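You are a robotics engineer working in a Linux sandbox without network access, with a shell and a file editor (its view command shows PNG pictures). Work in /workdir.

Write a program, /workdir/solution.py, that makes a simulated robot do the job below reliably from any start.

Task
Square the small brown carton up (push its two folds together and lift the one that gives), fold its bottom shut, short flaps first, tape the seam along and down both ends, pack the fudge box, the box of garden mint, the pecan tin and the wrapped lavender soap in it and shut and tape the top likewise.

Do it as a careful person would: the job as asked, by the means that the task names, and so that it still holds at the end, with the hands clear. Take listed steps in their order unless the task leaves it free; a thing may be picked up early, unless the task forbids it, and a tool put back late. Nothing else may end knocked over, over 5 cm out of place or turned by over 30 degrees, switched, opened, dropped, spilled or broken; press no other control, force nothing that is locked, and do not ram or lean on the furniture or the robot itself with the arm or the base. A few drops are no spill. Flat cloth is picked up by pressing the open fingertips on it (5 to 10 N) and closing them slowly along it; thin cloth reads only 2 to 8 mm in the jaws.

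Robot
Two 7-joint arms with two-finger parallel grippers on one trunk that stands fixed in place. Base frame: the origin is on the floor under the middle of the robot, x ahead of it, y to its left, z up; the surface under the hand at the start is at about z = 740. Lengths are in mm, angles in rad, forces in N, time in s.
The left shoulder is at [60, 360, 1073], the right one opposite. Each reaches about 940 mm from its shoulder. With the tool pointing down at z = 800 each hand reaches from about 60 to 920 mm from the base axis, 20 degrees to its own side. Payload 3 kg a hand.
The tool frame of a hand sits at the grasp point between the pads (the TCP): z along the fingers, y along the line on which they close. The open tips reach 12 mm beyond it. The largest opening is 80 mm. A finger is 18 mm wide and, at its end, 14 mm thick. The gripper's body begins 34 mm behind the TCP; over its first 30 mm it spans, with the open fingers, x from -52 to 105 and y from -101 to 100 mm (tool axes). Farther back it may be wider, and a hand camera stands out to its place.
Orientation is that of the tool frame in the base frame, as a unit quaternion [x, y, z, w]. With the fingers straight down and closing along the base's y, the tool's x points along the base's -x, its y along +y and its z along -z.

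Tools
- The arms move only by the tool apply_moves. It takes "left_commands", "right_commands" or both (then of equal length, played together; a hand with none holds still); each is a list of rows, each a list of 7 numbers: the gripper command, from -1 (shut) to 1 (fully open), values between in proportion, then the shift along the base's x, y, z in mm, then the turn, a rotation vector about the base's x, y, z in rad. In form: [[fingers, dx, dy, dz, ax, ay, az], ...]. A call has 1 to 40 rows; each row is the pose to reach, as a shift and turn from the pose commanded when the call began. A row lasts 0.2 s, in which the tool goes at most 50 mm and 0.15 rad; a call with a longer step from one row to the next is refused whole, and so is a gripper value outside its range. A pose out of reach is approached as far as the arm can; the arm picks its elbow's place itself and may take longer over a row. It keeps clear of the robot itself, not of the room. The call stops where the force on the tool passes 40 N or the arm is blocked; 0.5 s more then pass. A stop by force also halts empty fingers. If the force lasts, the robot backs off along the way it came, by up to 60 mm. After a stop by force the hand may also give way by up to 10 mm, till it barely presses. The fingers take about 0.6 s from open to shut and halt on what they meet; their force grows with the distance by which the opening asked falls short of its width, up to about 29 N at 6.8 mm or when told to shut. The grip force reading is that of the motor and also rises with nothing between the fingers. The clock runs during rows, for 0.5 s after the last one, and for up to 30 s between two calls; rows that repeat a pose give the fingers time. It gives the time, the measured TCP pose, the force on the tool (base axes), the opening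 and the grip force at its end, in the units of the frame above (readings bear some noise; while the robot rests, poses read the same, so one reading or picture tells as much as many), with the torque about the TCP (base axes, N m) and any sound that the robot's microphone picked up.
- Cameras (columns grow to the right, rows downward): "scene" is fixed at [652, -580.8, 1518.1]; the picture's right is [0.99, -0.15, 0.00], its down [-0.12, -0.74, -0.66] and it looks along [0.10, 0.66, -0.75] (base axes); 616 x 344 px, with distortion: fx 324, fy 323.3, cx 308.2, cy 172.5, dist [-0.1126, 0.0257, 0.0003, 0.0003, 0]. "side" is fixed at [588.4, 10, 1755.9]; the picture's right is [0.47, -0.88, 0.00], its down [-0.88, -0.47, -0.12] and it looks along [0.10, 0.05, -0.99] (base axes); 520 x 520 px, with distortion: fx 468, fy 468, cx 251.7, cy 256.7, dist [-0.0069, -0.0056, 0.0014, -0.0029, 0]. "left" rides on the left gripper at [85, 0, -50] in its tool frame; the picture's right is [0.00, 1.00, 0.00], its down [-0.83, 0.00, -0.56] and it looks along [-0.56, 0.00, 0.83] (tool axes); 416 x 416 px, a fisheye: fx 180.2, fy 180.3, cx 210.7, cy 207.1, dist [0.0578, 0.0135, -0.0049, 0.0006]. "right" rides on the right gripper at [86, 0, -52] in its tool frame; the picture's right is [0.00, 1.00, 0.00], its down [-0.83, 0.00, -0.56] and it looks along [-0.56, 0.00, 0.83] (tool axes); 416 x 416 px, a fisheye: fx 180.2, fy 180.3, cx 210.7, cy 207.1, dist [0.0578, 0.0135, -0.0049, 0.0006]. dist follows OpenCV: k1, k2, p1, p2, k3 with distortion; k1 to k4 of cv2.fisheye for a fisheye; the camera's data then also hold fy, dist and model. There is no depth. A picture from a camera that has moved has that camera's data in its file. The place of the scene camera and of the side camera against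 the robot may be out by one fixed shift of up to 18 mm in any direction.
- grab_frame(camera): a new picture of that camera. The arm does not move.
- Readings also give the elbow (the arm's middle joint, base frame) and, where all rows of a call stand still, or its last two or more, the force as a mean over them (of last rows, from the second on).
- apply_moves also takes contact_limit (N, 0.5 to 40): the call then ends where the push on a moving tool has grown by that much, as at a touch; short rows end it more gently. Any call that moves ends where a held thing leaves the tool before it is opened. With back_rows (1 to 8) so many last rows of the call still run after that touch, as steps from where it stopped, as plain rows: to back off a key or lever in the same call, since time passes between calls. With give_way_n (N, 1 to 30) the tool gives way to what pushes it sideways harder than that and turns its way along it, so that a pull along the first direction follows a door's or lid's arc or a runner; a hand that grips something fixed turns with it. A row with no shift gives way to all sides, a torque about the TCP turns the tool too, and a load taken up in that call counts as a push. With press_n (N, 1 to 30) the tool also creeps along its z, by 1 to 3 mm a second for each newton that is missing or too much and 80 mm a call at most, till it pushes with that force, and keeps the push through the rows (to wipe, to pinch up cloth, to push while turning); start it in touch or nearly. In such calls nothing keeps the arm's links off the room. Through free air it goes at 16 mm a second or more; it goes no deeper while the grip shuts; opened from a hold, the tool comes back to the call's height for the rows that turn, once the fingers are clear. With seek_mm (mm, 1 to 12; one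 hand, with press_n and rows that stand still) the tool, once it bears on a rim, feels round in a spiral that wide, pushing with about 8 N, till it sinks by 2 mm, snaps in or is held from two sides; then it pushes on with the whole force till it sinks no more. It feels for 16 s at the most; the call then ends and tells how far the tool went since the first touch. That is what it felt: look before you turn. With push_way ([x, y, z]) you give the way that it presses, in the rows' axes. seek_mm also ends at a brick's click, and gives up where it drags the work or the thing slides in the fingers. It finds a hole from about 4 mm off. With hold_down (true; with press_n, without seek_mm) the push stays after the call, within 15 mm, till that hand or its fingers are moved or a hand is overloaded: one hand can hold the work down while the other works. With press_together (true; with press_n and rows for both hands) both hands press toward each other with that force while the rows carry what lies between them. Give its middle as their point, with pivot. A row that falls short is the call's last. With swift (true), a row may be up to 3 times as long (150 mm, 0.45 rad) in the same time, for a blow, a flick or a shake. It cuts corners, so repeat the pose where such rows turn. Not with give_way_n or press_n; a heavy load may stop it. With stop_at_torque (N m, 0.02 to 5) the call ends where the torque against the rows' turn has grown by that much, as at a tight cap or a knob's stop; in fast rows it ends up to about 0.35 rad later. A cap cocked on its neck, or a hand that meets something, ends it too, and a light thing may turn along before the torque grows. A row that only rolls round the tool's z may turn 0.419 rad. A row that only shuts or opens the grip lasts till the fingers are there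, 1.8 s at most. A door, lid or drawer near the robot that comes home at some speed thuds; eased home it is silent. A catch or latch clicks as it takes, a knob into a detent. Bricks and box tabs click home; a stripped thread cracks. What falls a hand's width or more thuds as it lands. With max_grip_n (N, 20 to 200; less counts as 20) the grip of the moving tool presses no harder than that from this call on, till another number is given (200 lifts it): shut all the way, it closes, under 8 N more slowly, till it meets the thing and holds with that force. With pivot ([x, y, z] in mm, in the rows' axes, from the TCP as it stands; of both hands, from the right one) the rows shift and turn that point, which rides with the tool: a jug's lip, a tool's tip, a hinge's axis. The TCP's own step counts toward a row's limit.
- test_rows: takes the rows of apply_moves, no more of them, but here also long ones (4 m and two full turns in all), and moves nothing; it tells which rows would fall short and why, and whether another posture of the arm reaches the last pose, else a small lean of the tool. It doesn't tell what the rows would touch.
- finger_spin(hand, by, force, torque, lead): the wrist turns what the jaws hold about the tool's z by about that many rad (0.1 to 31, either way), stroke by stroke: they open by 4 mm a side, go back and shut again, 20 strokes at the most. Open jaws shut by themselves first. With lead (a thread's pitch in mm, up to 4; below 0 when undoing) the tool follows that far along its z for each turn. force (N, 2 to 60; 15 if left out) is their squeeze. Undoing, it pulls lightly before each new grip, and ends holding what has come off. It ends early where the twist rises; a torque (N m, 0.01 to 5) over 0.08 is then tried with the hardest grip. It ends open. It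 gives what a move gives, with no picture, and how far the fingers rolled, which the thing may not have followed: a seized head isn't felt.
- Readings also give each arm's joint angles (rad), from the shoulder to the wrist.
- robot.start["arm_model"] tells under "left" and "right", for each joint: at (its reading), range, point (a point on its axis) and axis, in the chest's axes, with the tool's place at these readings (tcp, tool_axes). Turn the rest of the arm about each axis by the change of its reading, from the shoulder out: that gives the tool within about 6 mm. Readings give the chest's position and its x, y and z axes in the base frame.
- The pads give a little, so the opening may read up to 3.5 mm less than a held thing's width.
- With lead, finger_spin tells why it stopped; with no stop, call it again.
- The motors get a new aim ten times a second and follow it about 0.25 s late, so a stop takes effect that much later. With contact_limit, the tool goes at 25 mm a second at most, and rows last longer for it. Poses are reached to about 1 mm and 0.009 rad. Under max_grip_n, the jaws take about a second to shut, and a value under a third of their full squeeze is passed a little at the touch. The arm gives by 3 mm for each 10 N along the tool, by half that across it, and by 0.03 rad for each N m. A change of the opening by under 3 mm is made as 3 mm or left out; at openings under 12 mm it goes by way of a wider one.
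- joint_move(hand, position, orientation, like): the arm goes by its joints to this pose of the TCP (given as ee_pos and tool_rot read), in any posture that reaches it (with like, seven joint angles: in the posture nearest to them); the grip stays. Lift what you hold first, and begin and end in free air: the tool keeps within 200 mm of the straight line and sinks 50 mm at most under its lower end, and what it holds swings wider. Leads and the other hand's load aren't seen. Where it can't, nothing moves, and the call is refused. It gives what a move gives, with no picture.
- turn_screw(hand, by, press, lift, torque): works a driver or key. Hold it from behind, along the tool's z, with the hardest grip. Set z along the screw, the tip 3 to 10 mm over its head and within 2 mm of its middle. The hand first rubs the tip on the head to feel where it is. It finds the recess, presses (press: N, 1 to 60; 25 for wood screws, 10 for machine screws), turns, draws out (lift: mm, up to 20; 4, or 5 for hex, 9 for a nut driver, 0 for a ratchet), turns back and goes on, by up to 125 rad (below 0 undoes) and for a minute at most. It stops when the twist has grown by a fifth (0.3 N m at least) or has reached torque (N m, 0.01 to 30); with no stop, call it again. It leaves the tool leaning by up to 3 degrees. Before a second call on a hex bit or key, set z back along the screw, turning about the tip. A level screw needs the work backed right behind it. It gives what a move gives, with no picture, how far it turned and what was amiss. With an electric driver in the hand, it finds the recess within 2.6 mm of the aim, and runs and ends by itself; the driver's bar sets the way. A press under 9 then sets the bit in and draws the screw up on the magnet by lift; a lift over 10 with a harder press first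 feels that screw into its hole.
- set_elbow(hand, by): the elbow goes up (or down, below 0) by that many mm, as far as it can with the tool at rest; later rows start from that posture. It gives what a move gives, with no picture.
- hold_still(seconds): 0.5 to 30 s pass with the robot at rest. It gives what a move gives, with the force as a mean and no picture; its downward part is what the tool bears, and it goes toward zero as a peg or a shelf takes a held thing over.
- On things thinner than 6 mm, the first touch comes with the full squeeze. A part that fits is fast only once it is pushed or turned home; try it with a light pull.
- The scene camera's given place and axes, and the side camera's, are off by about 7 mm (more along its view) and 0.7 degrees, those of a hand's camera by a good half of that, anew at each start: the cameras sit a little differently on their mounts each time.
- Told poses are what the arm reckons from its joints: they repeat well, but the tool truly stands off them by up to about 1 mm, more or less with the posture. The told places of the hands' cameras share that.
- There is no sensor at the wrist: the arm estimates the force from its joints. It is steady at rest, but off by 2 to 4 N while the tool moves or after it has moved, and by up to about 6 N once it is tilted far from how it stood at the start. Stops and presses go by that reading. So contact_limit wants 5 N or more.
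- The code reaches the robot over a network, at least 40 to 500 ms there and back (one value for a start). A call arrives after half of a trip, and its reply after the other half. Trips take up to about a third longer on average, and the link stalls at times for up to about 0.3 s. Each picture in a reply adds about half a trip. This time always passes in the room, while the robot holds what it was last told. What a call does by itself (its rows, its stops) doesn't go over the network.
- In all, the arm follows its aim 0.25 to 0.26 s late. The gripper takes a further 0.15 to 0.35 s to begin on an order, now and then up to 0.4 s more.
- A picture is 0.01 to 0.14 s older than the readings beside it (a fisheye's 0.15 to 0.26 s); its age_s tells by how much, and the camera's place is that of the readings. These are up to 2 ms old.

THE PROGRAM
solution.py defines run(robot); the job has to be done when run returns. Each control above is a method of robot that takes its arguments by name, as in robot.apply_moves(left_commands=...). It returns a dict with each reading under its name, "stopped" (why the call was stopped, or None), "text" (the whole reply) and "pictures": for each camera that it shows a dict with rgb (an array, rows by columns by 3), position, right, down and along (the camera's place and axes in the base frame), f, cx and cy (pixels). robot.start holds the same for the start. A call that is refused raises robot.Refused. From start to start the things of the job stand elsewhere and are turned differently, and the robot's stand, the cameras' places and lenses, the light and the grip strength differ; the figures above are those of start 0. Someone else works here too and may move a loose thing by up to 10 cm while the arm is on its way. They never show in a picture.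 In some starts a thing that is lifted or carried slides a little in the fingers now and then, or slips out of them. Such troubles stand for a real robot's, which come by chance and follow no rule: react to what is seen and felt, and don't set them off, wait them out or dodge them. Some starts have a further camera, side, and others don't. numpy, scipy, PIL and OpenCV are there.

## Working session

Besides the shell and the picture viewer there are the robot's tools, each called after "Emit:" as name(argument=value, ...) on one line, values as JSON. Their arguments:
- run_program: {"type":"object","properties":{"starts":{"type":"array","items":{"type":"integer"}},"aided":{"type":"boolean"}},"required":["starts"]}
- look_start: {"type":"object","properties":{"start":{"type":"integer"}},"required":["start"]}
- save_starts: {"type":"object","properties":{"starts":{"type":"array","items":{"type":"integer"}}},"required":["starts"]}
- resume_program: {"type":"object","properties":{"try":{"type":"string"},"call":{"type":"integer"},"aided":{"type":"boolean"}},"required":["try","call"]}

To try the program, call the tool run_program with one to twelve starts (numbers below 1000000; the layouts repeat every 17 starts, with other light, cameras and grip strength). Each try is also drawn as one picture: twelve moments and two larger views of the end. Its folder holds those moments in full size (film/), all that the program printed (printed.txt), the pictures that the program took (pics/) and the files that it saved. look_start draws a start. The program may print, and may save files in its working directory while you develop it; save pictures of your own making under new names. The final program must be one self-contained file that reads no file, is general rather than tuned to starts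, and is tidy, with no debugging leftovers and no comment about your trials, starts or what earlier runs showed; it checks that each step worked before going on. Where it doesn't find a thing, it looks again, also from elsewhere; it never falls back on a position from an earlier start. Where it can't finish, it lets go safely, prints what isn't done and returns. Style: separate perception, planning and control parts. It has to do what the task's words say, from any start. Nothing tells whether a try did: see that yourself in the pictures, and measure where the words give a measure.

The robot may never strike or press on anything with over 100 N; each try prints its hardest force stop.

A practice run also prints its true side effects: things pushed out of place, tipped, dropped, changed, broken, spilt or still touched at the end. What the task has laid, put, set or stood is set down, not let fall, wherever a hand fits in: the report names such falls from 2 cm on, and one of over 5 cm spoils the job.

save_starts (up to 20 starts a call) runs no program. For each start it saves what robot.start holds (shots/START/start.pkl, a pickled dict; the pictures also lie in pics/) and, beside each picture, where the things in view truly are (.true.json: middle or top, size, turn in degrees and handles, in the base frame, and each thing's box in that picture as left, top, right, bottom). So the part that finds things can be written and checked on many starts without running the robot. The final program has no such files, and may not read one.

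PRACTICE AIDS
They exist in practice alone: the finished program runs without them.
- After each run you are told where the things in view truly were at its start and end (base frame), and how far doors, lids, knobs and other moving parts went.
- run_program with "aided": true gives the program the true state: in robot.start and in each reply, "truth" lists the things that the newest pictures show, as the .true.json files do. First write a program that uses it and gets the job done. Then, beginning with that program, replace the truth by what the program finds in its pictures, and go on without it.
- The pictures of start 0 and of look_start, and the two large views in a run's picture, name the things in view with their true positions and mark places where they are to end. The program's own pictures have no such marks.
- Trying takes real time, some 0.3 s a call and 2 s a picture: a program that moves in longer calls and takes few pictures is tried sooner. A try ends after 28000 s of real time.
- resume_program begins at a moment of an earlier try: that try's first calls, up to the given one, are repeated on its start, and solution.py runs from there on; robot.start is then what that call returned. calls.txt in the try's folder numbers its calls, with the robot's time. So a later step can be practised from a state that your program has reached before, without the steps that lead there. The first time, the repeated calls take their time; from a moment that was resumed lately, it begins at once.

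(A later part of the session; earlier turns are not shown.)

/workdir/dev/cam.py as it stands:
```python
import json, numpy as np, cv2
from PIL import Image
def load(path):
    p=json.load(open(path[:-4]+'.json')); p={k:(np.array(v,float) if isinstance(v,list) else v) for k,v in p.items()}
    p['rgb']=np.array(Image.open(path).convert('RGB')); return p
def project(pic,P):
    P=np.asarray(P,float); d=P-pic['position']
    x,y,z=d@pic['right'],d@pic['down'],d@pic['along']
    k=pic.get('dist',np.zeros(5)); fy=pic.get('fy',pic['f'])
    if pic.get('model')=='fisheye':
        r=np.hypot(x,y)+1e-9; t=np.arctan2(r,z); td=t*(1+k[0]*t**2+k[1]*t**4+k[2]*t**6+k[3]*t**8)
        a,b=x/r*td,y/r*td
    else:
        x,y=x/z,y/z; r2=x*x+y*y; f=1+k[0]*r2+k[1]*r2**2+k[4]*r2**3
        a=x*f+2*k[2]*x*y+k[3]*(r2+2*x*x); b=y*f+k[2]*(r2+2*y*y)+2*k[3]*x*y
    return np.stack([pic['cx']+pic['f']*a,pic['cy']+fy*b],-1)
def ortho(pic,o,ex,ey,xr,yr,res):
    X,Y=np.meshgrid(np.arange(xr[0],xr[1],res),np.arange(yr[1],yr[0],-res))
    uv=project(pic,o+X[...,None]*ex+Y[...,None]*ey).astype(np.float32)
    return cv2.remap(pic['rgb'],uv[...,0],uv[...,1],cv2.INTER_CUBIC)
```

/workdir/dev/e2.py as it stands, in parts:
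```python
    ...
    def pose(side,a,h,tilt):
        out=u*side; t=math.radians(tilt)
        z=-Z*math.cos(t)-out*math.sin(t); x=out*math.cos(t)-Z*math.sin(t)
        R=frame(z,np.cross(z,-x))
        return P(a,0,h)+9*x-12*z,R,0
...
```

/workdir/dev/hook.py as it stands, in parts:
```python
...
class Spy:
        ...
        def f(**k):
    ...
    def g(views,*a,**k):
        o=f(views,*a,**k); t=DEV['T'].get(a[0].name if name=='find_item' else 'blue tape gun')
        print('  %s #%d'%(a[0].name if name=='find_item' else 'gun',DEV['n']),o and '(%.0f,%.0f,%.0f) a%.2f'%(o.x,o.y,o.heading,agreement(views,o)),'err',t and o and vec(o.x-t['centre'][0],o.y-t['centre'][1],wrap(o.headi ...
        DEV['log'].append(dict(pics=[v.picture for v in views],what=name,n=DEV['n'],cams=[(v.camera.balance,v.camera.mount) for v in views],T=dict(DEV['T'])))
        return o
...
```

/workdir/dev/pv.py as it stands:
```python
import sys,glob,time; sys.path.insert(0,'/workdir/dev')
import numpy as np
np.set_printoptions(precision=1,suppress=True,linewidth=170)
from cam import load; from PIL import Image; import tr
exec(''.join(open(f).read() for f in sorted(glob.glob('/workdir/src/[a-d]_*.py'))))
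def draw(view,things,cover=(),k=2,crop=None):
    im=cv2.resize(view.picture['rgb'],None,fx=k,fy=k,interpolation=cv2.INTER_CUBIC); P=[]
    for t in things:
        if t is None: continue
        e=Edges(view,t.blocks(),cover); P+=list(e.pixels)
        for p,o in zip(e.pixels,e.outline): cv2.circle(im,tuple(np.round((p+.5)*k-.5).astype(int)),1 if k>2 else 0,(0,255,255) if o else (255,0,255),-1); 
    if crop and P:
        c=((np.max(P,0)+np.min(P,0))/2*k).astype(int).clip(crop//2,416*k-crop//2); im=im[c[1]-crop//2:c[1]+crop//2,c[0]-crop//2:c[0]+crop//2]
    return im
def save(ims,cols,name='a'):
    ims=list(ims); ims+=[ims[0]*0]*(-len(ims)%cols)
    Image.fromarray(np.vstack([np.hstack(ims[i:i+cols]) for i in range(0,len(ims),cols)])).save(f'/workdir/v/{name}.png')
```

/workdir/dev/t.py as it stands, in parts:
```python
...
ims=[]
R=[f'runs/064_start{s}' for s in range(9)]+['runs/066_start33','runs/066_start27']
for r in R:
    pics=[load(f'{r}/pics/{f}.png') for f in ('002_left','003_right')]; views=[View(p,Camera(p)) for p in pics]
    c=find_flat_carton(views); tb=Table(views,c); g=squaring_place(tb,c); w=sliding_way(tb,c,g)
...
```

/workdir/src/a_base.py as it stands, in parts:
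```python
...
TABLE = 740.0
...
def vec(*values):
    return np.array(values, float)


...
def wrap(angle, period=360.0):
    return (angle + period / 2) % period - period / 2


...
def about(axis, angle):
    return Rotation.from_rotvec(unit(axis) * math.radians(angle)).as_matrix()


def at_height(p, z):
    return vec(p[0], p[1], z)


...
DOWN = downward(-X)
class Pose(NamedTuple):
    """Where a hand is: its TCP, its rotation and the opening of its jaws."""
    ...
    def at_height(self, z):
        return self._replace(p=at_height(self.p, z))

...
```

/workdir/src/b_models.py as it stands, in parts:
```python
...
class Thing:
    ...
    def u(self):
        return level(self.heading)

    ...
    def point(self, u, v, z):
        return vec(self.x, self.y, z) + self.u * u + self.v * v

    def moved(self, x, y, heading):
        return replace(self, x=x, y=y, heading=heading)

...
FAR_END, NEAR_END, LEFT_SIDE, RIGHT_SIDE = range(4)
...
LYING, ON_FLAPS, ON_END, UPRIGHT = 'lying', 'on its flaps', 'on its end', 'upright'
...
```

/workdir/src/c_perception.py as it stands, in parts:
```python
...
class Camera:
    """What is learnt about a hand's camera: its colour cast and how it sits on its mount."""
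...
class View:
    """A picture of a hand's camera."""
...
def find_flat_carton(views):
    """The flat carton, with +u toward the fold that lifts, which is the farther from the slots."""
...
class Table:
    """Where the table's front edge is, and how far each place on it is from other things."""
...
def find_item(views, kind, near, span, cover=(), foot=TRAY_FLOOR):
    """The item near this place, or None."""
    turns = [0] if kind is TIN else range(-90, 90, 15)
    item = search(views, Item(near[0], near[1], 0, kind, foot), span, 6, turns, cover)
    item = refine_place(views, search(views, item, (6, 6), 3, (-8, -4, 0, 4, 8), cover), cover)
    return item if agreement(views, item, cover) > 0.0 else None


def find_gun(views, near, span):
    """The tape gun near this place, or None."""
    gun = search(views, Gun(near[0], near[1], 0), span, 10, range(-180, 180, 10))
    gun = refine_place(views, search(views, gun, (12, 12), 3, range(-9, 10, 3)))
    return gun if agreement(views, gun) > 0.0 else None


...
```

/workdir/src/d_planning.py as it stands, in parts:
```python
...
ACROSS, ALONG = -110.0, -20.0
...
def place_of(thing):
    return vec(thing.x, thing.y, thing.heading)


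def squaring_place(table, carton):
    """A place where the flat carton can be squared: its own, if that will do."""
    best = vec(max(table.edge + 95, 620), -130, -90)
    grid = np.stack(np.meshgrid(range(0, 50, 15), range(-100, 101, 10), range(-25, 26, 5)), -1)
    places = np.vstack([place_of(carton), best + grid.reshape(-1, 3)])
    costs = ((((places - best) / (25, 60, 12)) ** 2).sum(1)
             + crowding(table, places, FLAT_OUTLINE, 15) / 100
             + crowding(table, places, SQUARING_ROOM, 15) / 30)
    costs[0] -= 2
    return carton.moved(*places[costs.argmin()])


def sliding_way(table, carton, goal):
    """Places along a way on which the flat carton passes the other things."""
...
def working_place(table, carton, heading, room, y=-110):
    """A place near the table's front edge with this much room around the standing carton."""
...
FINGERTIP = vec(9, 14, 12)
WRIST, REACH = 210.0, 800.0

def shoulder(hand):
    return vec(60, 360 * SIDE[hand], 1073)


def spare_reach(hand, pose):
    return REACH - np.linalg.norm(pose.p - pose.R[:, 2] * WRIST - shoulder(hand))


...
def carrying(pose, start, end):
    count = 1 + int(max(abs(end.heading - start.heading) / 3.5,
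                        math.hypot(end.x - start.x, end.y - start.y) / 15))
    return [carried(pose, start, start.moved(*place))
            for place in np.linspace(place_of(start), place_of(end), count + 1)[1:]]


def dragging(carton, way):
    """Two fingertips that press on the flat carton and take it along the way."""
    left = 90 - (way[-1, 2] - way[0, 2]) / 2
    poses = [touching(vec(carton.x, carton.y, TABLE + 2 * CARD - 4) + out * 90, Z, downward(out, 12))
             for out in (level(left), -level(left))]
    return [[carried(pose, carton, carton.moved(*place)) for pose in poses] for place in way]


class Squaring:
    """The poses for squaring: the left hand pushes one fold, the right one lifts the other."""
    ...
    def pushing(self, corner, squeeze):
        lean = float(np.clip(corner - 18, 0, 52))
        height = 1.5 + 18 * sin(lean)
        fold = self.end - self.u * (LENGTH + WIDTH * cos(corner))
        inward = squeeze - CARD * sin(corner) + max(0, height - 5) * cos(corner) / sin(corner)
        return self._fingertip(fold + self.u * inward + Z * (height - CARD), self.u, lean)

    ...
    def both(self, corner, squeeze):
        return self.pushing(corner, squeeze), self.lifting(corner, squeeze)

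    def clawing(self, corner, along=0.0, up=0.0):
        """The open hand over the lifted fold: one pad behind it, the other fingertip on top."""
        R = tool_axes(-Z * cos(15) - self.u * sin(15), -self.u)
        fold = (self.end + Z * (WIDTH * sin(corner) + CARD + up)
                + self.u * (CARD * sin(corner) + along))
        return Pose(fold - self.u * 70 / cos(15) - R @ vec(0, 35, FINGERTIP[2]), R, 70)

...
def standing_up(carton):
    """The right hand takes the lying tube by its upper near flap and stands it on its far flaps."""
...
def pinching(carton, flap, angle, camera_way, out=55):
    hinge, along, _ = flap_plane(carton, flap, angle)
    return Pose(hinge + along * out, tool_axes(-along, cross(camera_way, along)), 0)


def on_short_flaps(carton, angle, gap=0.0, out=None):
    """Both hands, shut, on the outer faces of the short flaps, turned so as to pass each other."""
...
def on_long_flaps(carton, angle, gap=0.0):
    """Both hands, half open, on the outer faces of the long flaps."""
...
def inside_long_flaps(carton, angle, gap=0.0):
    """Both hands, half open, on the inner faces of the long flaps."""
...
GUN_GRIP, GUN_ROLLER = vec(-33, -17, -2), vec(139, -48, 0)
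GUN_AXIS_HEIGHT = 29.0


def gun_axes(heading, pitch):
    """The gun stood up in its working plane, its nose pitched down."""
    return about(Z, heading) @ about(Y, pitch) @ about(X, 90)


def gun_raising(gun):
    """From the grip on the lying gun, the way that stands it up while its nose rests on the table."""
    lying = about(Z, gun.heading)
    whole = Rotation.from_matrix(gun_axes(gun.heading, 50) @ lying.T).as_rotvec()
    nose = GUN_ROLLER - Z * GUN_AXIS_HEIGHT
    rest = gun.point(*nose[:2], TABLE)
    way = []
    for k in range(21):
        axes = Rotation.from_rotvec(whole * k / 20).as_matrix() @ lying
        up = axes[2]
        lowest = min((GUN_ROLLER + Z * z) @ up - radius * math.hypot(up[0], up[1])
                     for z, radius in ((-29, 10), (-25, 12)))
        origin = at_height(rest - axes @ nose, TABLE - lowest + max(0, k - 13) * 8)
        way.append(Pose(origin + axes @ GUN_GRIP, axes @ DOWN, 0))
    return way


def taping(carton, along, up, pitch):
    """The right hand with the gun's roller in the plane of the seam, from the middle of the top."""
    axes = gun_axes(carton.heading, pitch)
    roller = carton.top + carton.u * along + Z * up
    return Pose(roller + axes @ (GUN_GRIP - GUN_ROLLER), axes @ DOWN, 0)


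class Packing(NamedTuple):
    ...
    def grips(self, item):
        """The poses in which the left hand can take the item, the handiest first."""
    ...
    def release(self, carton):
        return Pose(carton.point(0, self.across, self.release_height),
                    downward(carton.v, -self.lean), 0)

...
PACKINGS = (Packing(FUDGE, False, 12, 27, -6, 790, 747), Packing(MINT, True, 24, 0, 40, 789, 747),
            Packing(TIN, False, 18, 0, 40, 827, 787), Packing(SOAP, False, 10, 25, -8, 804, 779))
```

View /workdir/runs/067_start4/film.png

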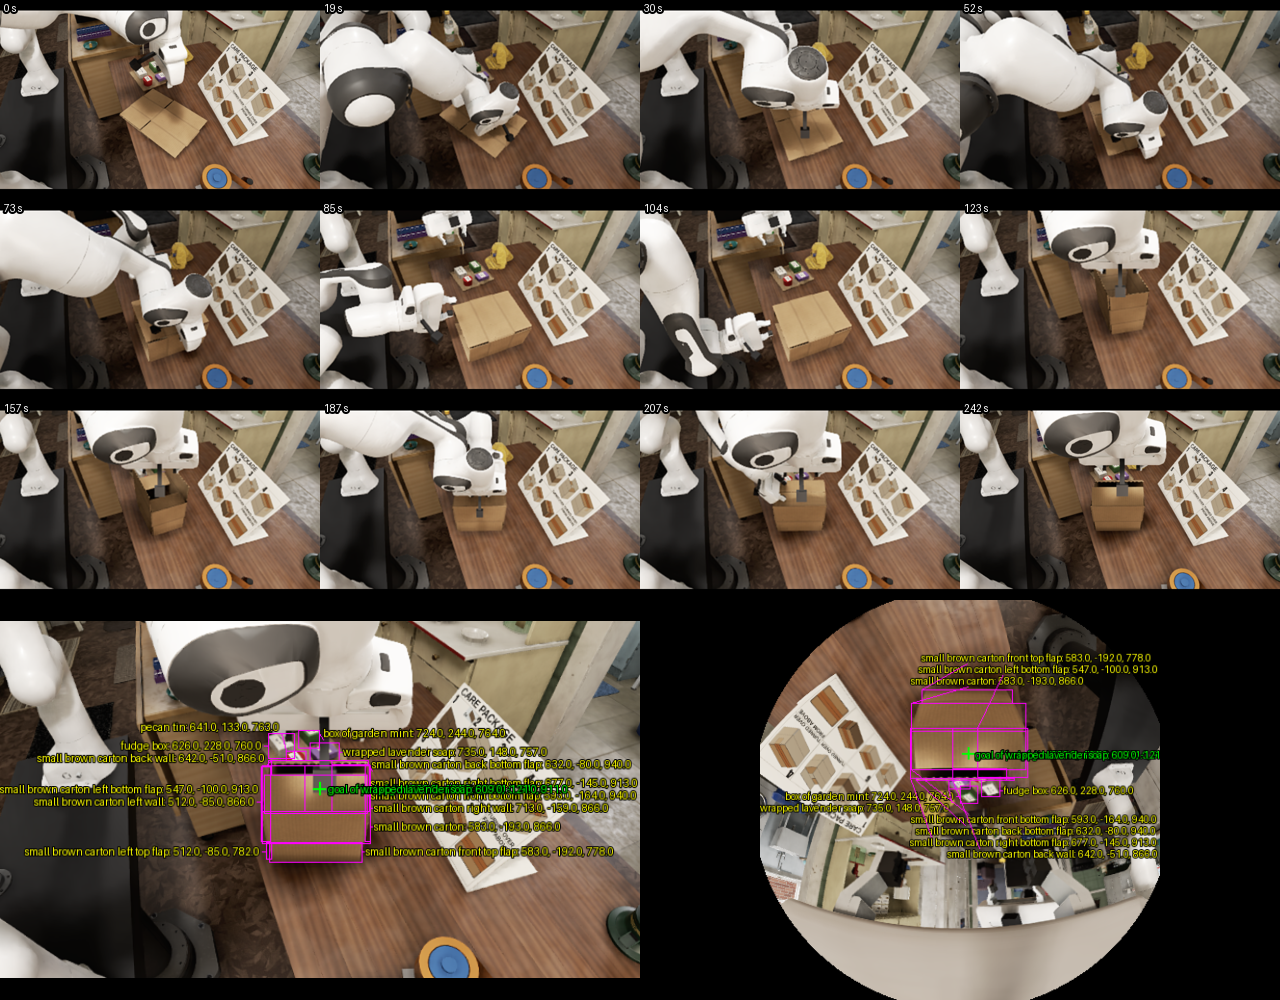

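```bash
cd /workdir; python - <<'E'
s=open('src/d_planning.py').read()
s=s.replace("WRIST, REACH = 210.0, 800.0","WRIST, WRIST_OFFSET, ARM = 210.0, 88.0, 715.0")
s=s.replace("""    return REACH - np.linalg.norm(pose.p - pose.R[:, 2] * WRIST - shoulder(hand))
""","""    x, y, z = pose.R.T @ (pose.p - shoulder(hand))
    return ARM - math.hypot(math.hypot(x, y) - WRIST_OFFSET, z - WRIST)
""")
old=s[s.index("def gun_raising(gun):"):s.index("def taping(")]
new='''def gun_raising(gun):
    """From the grip on the lying gun, the way that stands it up while its nose slides on the table."""
    whole = Rotation.from_matrix(gun_axes(0, 50)).as_rotvec()
    grip = gun.point(*GUN_GRIP[:2], 0)
    for pull in range(0, 161, 20):
        way = []
        for share in np.linspace(0, 1, 21):
            axes = (about(Z, gun.heading + wrap(ALONG - gun.heading) * min(1, share * 1.5))
                    @ Rotation.from_rotvec(whole * share).as_matrix())
            up = axes[2]
            lowest = min((GUN_ROLLER + Z * z - GUN_GRIP) @ up - radius * math.hypot(up[0], up[1])
                         for z, radius in GUN_NOSE)
            height = TABLE - lowest + max(0, share - 0.65) * 160
            way.append(Pose(at_height(grip - X * pull * min(1, share * 1.5), height), axes @ DOWN, 0))
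        if min(spare_reach('right', pose) for pose in way[4:]) > 25:
            break
    return way


'''
s=s.replace(old,new).replace("GUN_AXIS_HEIGHT = 29.0\n","GUN_NOSE = ((-29, 10), (-25, 12))\n")
s=s.replace("best = vec(max(table.edge + 95, 620), -130, -90)","best = vec(max(table.edge + 95, 650), -130, -90)").replace("range(0, 50, 15), range(-100, 101, 10), range(-25, 26, 5)), -1)\n    places = np.vstack([place_of(carton), best + grid.reshape(-1, 3)])","range(-30, 31, 15), range(-100, 101, 10), range(-25, 26, 5)), -1)\n    places = np.vstack([place_of(carton), best + grid.reshape(-1, 3)])")
s=s.replace("    costs[0] -= 2\n","    costs[places[:, 0] < table.edge + 75] += 100\n    costs[0] -= 1\n")
open('src/d_planning.py','w').write(s)
E
cat > dev/reach.py <<'E'
from pv import *
GUN={1:(762,-558,11),5:(694,-333,6),8:(665,-482,-3),16:(664,-464,-4),4:(664,-506,1),0:(790,-440,5),12:(790,-480,12),11:(770,-440,20)}
R={s:f'runs/064_start{s}' for s in range(9)}; R[16]='runs/066_start33'; R[10]='runs/066_start27'
def m(h,ps): return min(spare_reach(h,p) for p in ps)
def m2(prs): return '%d/%d'%(m('left',[p[0] for p in prs]),m('right',[p[1] for p in prs]))
for s,r in R.items():
    pics=[load(f'{r}/pics/{f}.png') for f in ('002_left','003_right')]; views=[View(p,Camera(p)) for p in pics]
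    c=find_flat_carton(views); tb=Table(views,c); g=squaring_place(tb,c); w=sliding_way(tb,c,g); gun=find_gun(views[1:],(700,-420),(200,200))
    o='%d %s drag %s'%(s,np.round(place_of(g)).astype(int),m2(dragging(c,w[np.abs(w[:,2]-w[0,2])<=60]))); q=Squaring(g)
    o+=' sq '+m2([q.both(a,5) for a in range(2,81,6)]+[(q.pushing(88,0),q.clawing(25))])
    t=replace(g.moved(*g.point(70,0,0)[:2],g.heading),corner=85); p,way=standing_up(t); st=replace(t,stance=ON_FLAPS,corner=90); a=working_place(tb,st,-90,160)
    o+=' tip %d'%m('right',way+carrying(way[-1],st,a))+' short '+m2([on_short_flaps(a,x,15*(x==0)) for x in range(0,158,10)])
    b=working_place(tb,st,ALONG,215); u=replace(b,stance=UPRIGHT)
    o+=' long '+m2([on_long_flaps(k,x,20*(x==0)) for x in range(0,91,10) for k in (b,u)])+' hold %d'%m('left',[f(k) for f in (holding_shut,steadying) for k in (b,u)])
    gw=gun_raising(gun); o+=' gun %d,%d,pull%d'%(m('right',gw[:4]),m('right',gw[4:]),gw[0].p[0]-gw[-1].p[0])+' tape %d'%m('right',[taping(k,*x) for k in (b,u) for x in ((135,40,108),(128,-58,108),(98,6,55))])
    o+=' spread '+m2([inside_long_flaps(u,x) for x in range(0,-126,-25)]); k=working_place(tb,u,ACROSS,160,-90)
    pp=pinching(u,FAR_END,0,-u.v); o+=' carry %d'%m('right',[pp]+carrying(pp,u,k))+' raise %d'%m('left',[pinching(u,LEFT_SIDE,x,-u.u) for x in (-70,0,28)])
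    o+=' put %s'%[int(m('left',[p.release(k),p.release(k).at_height(985)])) for p in PACKINGS]
    o+=' get %s'%[int(m('left',p.grips(find_item(views[:1],p.kind,(680,220),(220,220)))[:1])) for p in PACKINGS]+' short '+m2([on_short_flaps(k,x) for x in range(0,158,10)])
    print(o)
E
python dev/reach.py
```

```text
0 [ 651 -130  -90] drag 27/114 sq 113/197 tip 54 short 92/150 long 47/202 hold 54 gun 107,93,pull0 tape 38 spread 45/192 carry 50 raise 7 put [74, 60, 50, 69] get [120, 75, 262, 185] short 70/185
1 [ 650 -180  -90] drag -61/102 sq 90/201 tip 65 short 94/159 long 21/222 hold 31 gun 56,35,pull40 tape 44 spread 17/213 carry 73 raise -30 put [62, 48, 38, 57] get [103, 81, 126, -5] short 62/200
2 [ 650 -160  -95] drag 74/192 sq 87/214 tip 111 short 144/209 long 87/267 hold 97 gun 164,135,pull0 tape 98 spread 83/257 carry 115 raise 34 put [121, 107, 98, 116] get [179, 345, 232, 278] short 123/243
3 [ 650 -110  -90] drag 83/134 sq 123/195 tip 99 short 133/196 long 89/249 hold 97 gun 151,138,pull0 tape 85 spread 86/238 carry 95 raise 43 put [111, 97, 88, 106] get [234, 214, 260, 119] short 112/231
4 [ 650 -130  -90] drag 71/182 sq 114/198 tip 108 short 144/209 long 90/266 hold 99 gun 167,135,pull0 tape 98 spread 86/256 carry 114 raise 38 put [121, 107, 98, 116] get [209, 187, 225, 86] short 123/243
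5 [650 -60 -85] drag 106/154 sq 155/173 tip 81 short 144/209 long 122/247 hold 128 gun 176,168,pull0 tape 95 spread 120/236 carry 93 raise 82 put [121, 107, 98, 116] get [155, 235, 270, 280] short 123/243
6 [ 650 -130  -90] drag 111/175 sq 114/198 tip 108 short 144/209 long 100/261 hold 109 gun 179,149,pull0 tape 98 spread 97/250 carry 108 raise 52 put [121, 107, 98, 116] get [311, 279, 353, 212] short 123/243
7 [ 650 -130  -90] drag 74/198 sq 114/198 tip 108 short 144/209 long 90/266 hold 99 gun 192,159,pull0 tape 98 spread 86/256 carry 114 raise 38 put [121, 107, 98, 116] get [224, 210, 225, 99] short 123/243
8 [ 650 -170  -95] drag 70/204 sq 82/215 tip 111 short 144/209 long 82/269 hold 92 gun 182,154,pull0 tape 98 spread 78/259 carry 118 raise 27 put [118, 104, 95, 113] get [175, 324, 186, 228] short 120/245
16 [ 650 -150  -90] drag 35/98 sq 105/199 tip 111 short 144/209 long 87/267 hold 97 gun 191,168,pull0 tape 98 spread 83/257 carry 115 raise 34 put [121, 107, 98, 116] get [186, 329, 193, 225] short 123/243
10 [ 650 -160  -90] drag 88/188 sq 100/200 tip 111 short 144/209 long 82/269 hold 92 gun 163,139,pull0 tape 98 spread 78/259 carry 118 raise 27 put [118, 104, 95, 113] get [130, 251, 254, 281] short 120/245
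```

```bash
cd /workdir; wc -l src/*.py dev/*.py; cat src/a_base.py src/b_models.py
```

```text
   101 src/a_base.py
   201 src/b_models.py
   344 src/c_perception.py
   350 src/d_planning.py
   140 src/e_control.py
   356 src/f_job.py
     8 dev/br.py
    10 dev/cal.py
    20 dev/cam.py
    23 dev/e1.py
    21 dev/e10.py
    11 dev/e11.py
    11 dev/e12.py
    11 dev/e13.py
    18 dev/e14.py
    18 dev/e15.py
    29 dev/e2.py
    16 dev/e3.py
    17 dev/e4.py
     3 dev/e5.py
    20 dev/e6.py
    18 dev/e7.py
    11 dev/e8.py
    18 dev/e9.py
   104 dev/hook.py
    33 dev/ik.py
    16 dev/lay.py
   395 dev/lib0.py
    11 dev/mk.py
    13 dev/mont.py
    17 dev/pv.py
    20 dev/reach.py
    22 dev/survey.py
    12 dev/t.py
    14 dev/tr.py
     6 dev/up.py
  2438 total
"""Makes up a flat carton, tapes its bottom, packs four things in it and tapes its top.

The parts, in order: geometry, the model of the carton, perception, planning, control, the job.
Lengths are in mm and angles in degrees, in the base frame unless a comment says otherwise.
"""
import math
from dataclasses import dataclass, replace
from functools import lru_cache, partial
from typing import NamedTuple

import cv2
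import numpy as np
from scipy.spatial.transform import Rotation

HANDS = ('left', 'right')
SIDE = {'left': 1, 'right': -1}
TABLE = 740.0


class Trouble(Exception):
    """A step did not come out as it should."""


# ======================================================================================
# Geometry
# ======================================================================================

def vec(*values):
    return np.array(values, float)


X, Y, Z = np.eye(3)


def unit(v):
    return v / np.linalg.norm(v)


def cross(a, b):
    return vec(a[1] * b[2] - a[2] * b[1], a[2] * b[0] - a[0] * b[2], a[0] * b[1] - a[1] * b[0])


def sin(angle):
    return math.sin(math.radians(angle))


def cos(angle):
    return math.cos(math.radians(angle))


def wrap(angle, period=360.0):
    return (angle + period / 2) % period - period / 2


def level(heading):
    """The level unit vector with this heading."""
    return vec(cos(heading), sin(heading), 0)


def heading_of(v):
    return math.degrees(math.atan2(v[1], v[0]))


def about(axis, angle):
    return Rotation.from_rotvec(unit(axis) * math.radians(angle)).as_matrix()


def at_height(p, z):
    return vec(p[0], p[1], z)


def tool_axes(fingers, closing):
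    """The tool's rotation from the way its fingers point and the line on which they close."""
    z = unit(fingers)
    y = unit(closing - z * (closing @ z))
    return np.column_stack([cross(y, z), y, z])


def downward(camera_way, lean=0.0):
    """A hand that points down, camera toward camera_way, wrist leaning to the camera's side."""
    fingers = -Z * cos(lean) - camera_way * sin(lean)
    return tool_axes(fingers, cross(camera_way, Z))


DOWN = downward(-X)


class Pose(NamedTuple):
    """Where a hand is: its TCP, its rotation and the opening of its jaws."""
    p: np.ndarray
    R: np.ndarray
    grip: float

    def shifted(self, by):
        return self._replace(p=self.p + by)

    def at_height(self, z):
        return self._replace(p=at_height(self.p, z))

    def opened(self, grip):
        return self._replace(grip=grip)


# ======================================================================================
# Models of the things
# ======================================================================================

class Prism:
    """A convex outline drawn out along z, with points along its edges."""

    def __init__(self, outline, half_height, spacing):
        corners = np.column_stack([outline, np.zeros(len(outline))])
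        sides = np.roll(corners, -1, 0) - corners
        outward = np.array([unit(np.cross(side, Z)) for side in sides])
        self.normals = np.vstack([outward, Z, -Z])
        self.offsets = np.r_[(outward * corners).sum(1), half_height, half_height]
        samples = []
        for k, (corner, side) in enumerate(zip(corners, sides)):
            low, high = corner - Z * half_height, corner + Z * half_height
            for start, run, other in ((high, side, Z), (low, side, -Z),
                                      (low, high - low, outward[k - 1])):
                count = round(np.linalg.norm(run) / spacing)
                samples += [(start + run * (i + 0.5) / count, unit(run), outward[k], other)
                            for i in range(count)]
        self.points, self.tangents, self.faces_a, self.faces_b = np.array(samples).swapaxes(0, 1)


@lru_cache(None)
def cuboid(length, width, height, spacing):
    corners = np.array([(1, -1), (1, 1), (-1, 1), (-1, -1)]) * (length / 2, width / 2)
    return Prism(corners, height / 2, spacing)


@lru_cache(None)
def cylinder(diameter, height):
    corners = [level(angle)[:2] * diameter / 2 for angle in range(0, 360, 15)]
    return Prism(corners, height / 2, diameter / 8)


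class Block(NamedTuple):
    """A prism in its place."""
    shape: Prism
    centre: np.ndarray
    axes: np.ndarray

    def entry(self, eye, rays):
        """How far along each ray, as a share of it, the block is met."""
        normals = self.shape.normals @ self.axes.T
        room = self.shape.offsets - normals @ (eye - self.centre)
        rate = rays @ normals.T
        share = room / np.where(np.abs(rate) < 1e-9, 1e-9, rate)
        near = np.where(rate <= -1e-9, share, 0).max(1)
        far = np.where(rate > -1e-9, share, np.inf).min(1)
        return np.where(near < far, near, np.inf)


@dataclass(frozen=True)
class Thing:
    """Something that rests on the table, with the heading of its long axis."""
    x: float
    y: float
    heading: float

    @property
    def u(self):
        return level(self.heading)

    @property
    def v(self):
        return level(self.heading + 90)

    def point(self, u, v, z):
        return vec(self.x, self.y, z) + self.u * u + self.v * v

    def moved(self, x, y, heading):
        return replace(self, x=x, y=y, heading=heading)

    def facing(self, heading):
        """The same thing, told from the end that is nearer to this heading."""
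        return replace(self, heading=heading + wrap(self.heading - heading, 180))


CARD = 3.5
LENGTH, WIDTH, FLAP = 210.0, 150.0, 75.0
LONG_HEIGHT, SHORT_HEIGHT = 101.0, 94.0
SLOT = 3.5
FAR_END, NEAR_END, LEFT_SIDE, RIGHT_SIDE = range(4)
SHORT_FLAPS, LONG_FLAPS = (FAR_END, NEAR_END), (LEFT_SIDE, RIGHT_SIDE)
LYING, ON_FLAPS, ON_END, UPRIGHT = 'lying', 'on its flaps', 'on its end', 'upright'


@dataclass(frozen=True)
class Carton(Thing):
    """The carton: a tube of four walls with a flap at either end of each.

    corner is the angle between its walls. flaps are the angles, positive inward, of the flaps
    that are up, at +u, -u, +v and -v; on its end, of those that point toward -u.
    """
    stance: str = LYING
    corner: float = 2.0
    flaps: tuple = (0.0, 0.0, 0.0, 0.0)
    other_flaps: tuple = (0.0, 0.0, 0.0, 0.0)
    colour = 'card'

    @property
    def centre(self):
        height = {LYING: CARD + WIDTH / 2 * sin(self.corner), ON_FLAPS: LONG_HEIGHT / 2 + FLAP,
                  ON_END: LENGTH / 2 + CARD, UPRIGHT: (LONG_HEIGHT + CARD) / 2}[self.stance]
        return vec(self.x, self.y, TABLE + height)

    @property
    def top(self):
        """The middle of the upper face when the flaps are shut."""
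        return self.centre + Z * (LONG_HEIGHT + CARD) / 2

    def facing(self, heading):
        if abs(wrap(self.heading - heading)) <= 90:
            return self
        a, b, c, d = self.flaps
        e, f, g, h = self.other_flaps
        return replace(super().facing(heading), flaps=(b, a, d, c), other_flaps=(f, e, h, g))

    def with_flaps(self, which, angle):
        return replace(self, flaps=tuple(angle if k in which else old
                                         for k, old in enumerate(self.flaps)))

    def walls(self):
        """For each wall its middle, its outward normal, the tube's axis, its length and height."""
        along, across, axis = {LYING: (self.u, Z, -self.v), ON_END: (Z, self.v, -self.u)}.get(
            self.stance, (self.u, self.v, Z))
        slant = along * cos(self.corner) + across * sin(self.corner)
        normal = along * sin(self.corner) - across * cos(self.corner)
        centre = self.centre
        short = [(centre + s * (along * LENGTH + normal * CARD) / 2, s * normal, axis,
                  WIDTH, SHORT_HEIGHT) for s in (1, -1)]
        long = [(centre + s * (slant * WIDTH + across * CARD) / 2, s * across, axis,
                 LENGTH, LONG_HEIGHT) for s in (1, -1)]
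        return short + long

    def hinge(self, flap):
        """The middle of an upper flap's hinge, and the way inward from it."""
        middle, normal, axis, _, height = self.walls()[flap]
        return middle + axis * height / 2, -normal

    def blocks(self):
        """The four walls, the four upper flaps and the four others."""
        walls = self.walls()
        blocks = []
        for middle, normal, axis, length, height in walls:
            axes = np.column_stack([cross(axis, normal), axis, normal])
            blocks.append(Block(cuboid(length, height, CARD, 10), middle, axes))
        for end, angles in ((1, self.flaps), (-1, self.other_flaps)):
            for (middle, normal, axis, length, height), angle in zip(walls, angles):
                out = end * axis * cos(angle) - normal * sin(angle)
                side = cross(axis, normal)
                blocks.append(Block(cuboid(length - 2 * SLOT, FLAP, CARD, 10),
                                    middle + (end * axis * height + out * FLAP) / 2,
                                    np.column_stack([side, out, cross(side, out)])))
        return blocks


class Kind(NamedTuple):
    """One of the things to pack: its looks and its size."""
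    name: str
    colour: str
    length: float
    width: float
    height: float


FUDGE = Kind('fudge box', 'white', 78, 50, 32)
MINT = Kind('box of garden mint', 'green', 72, 48, 40)
TIN = Kind('pecan tin', 'red', 55, 55, 38)
SOAP = Kind('wrapped lavender soap', 'purple', 74, 50, 26)
KINDS = (FUDGE, MINT, TIN, SOAP)
TRAY_FLOOR = TABLE + 4


@dataclass(frozen=True)
class Item(Thing):
    kind: Kind = FUDGE
    foot: float = TRAY_FLOOR

    @property
    def colour(self):
        return self.kind.colour

    def blocks(self):
        _, _, length, width, height = self.kind
        shape = cylinder(length, height) if length == width else cuboid(length, width, height, 6)
        return [Block(shape, self.point(0, 0, self.foot + height / 2), about(Z, self.heading))]


@dataclass(frozen=True)
class Gun(Thing):
    """The tape gun, lying on its side with its nose toward +u."""
    colour = 'gun'

    def blocks(self):
        axes = about(Z, self.heading)
        return [Block(cylinder(107, 50), self.point(35, 11, TABLE + 29), axes),
                Block(cuboid(134, 20, 30, 8), self.point(-84, -15.5, TABLE + 29), axes)]
```

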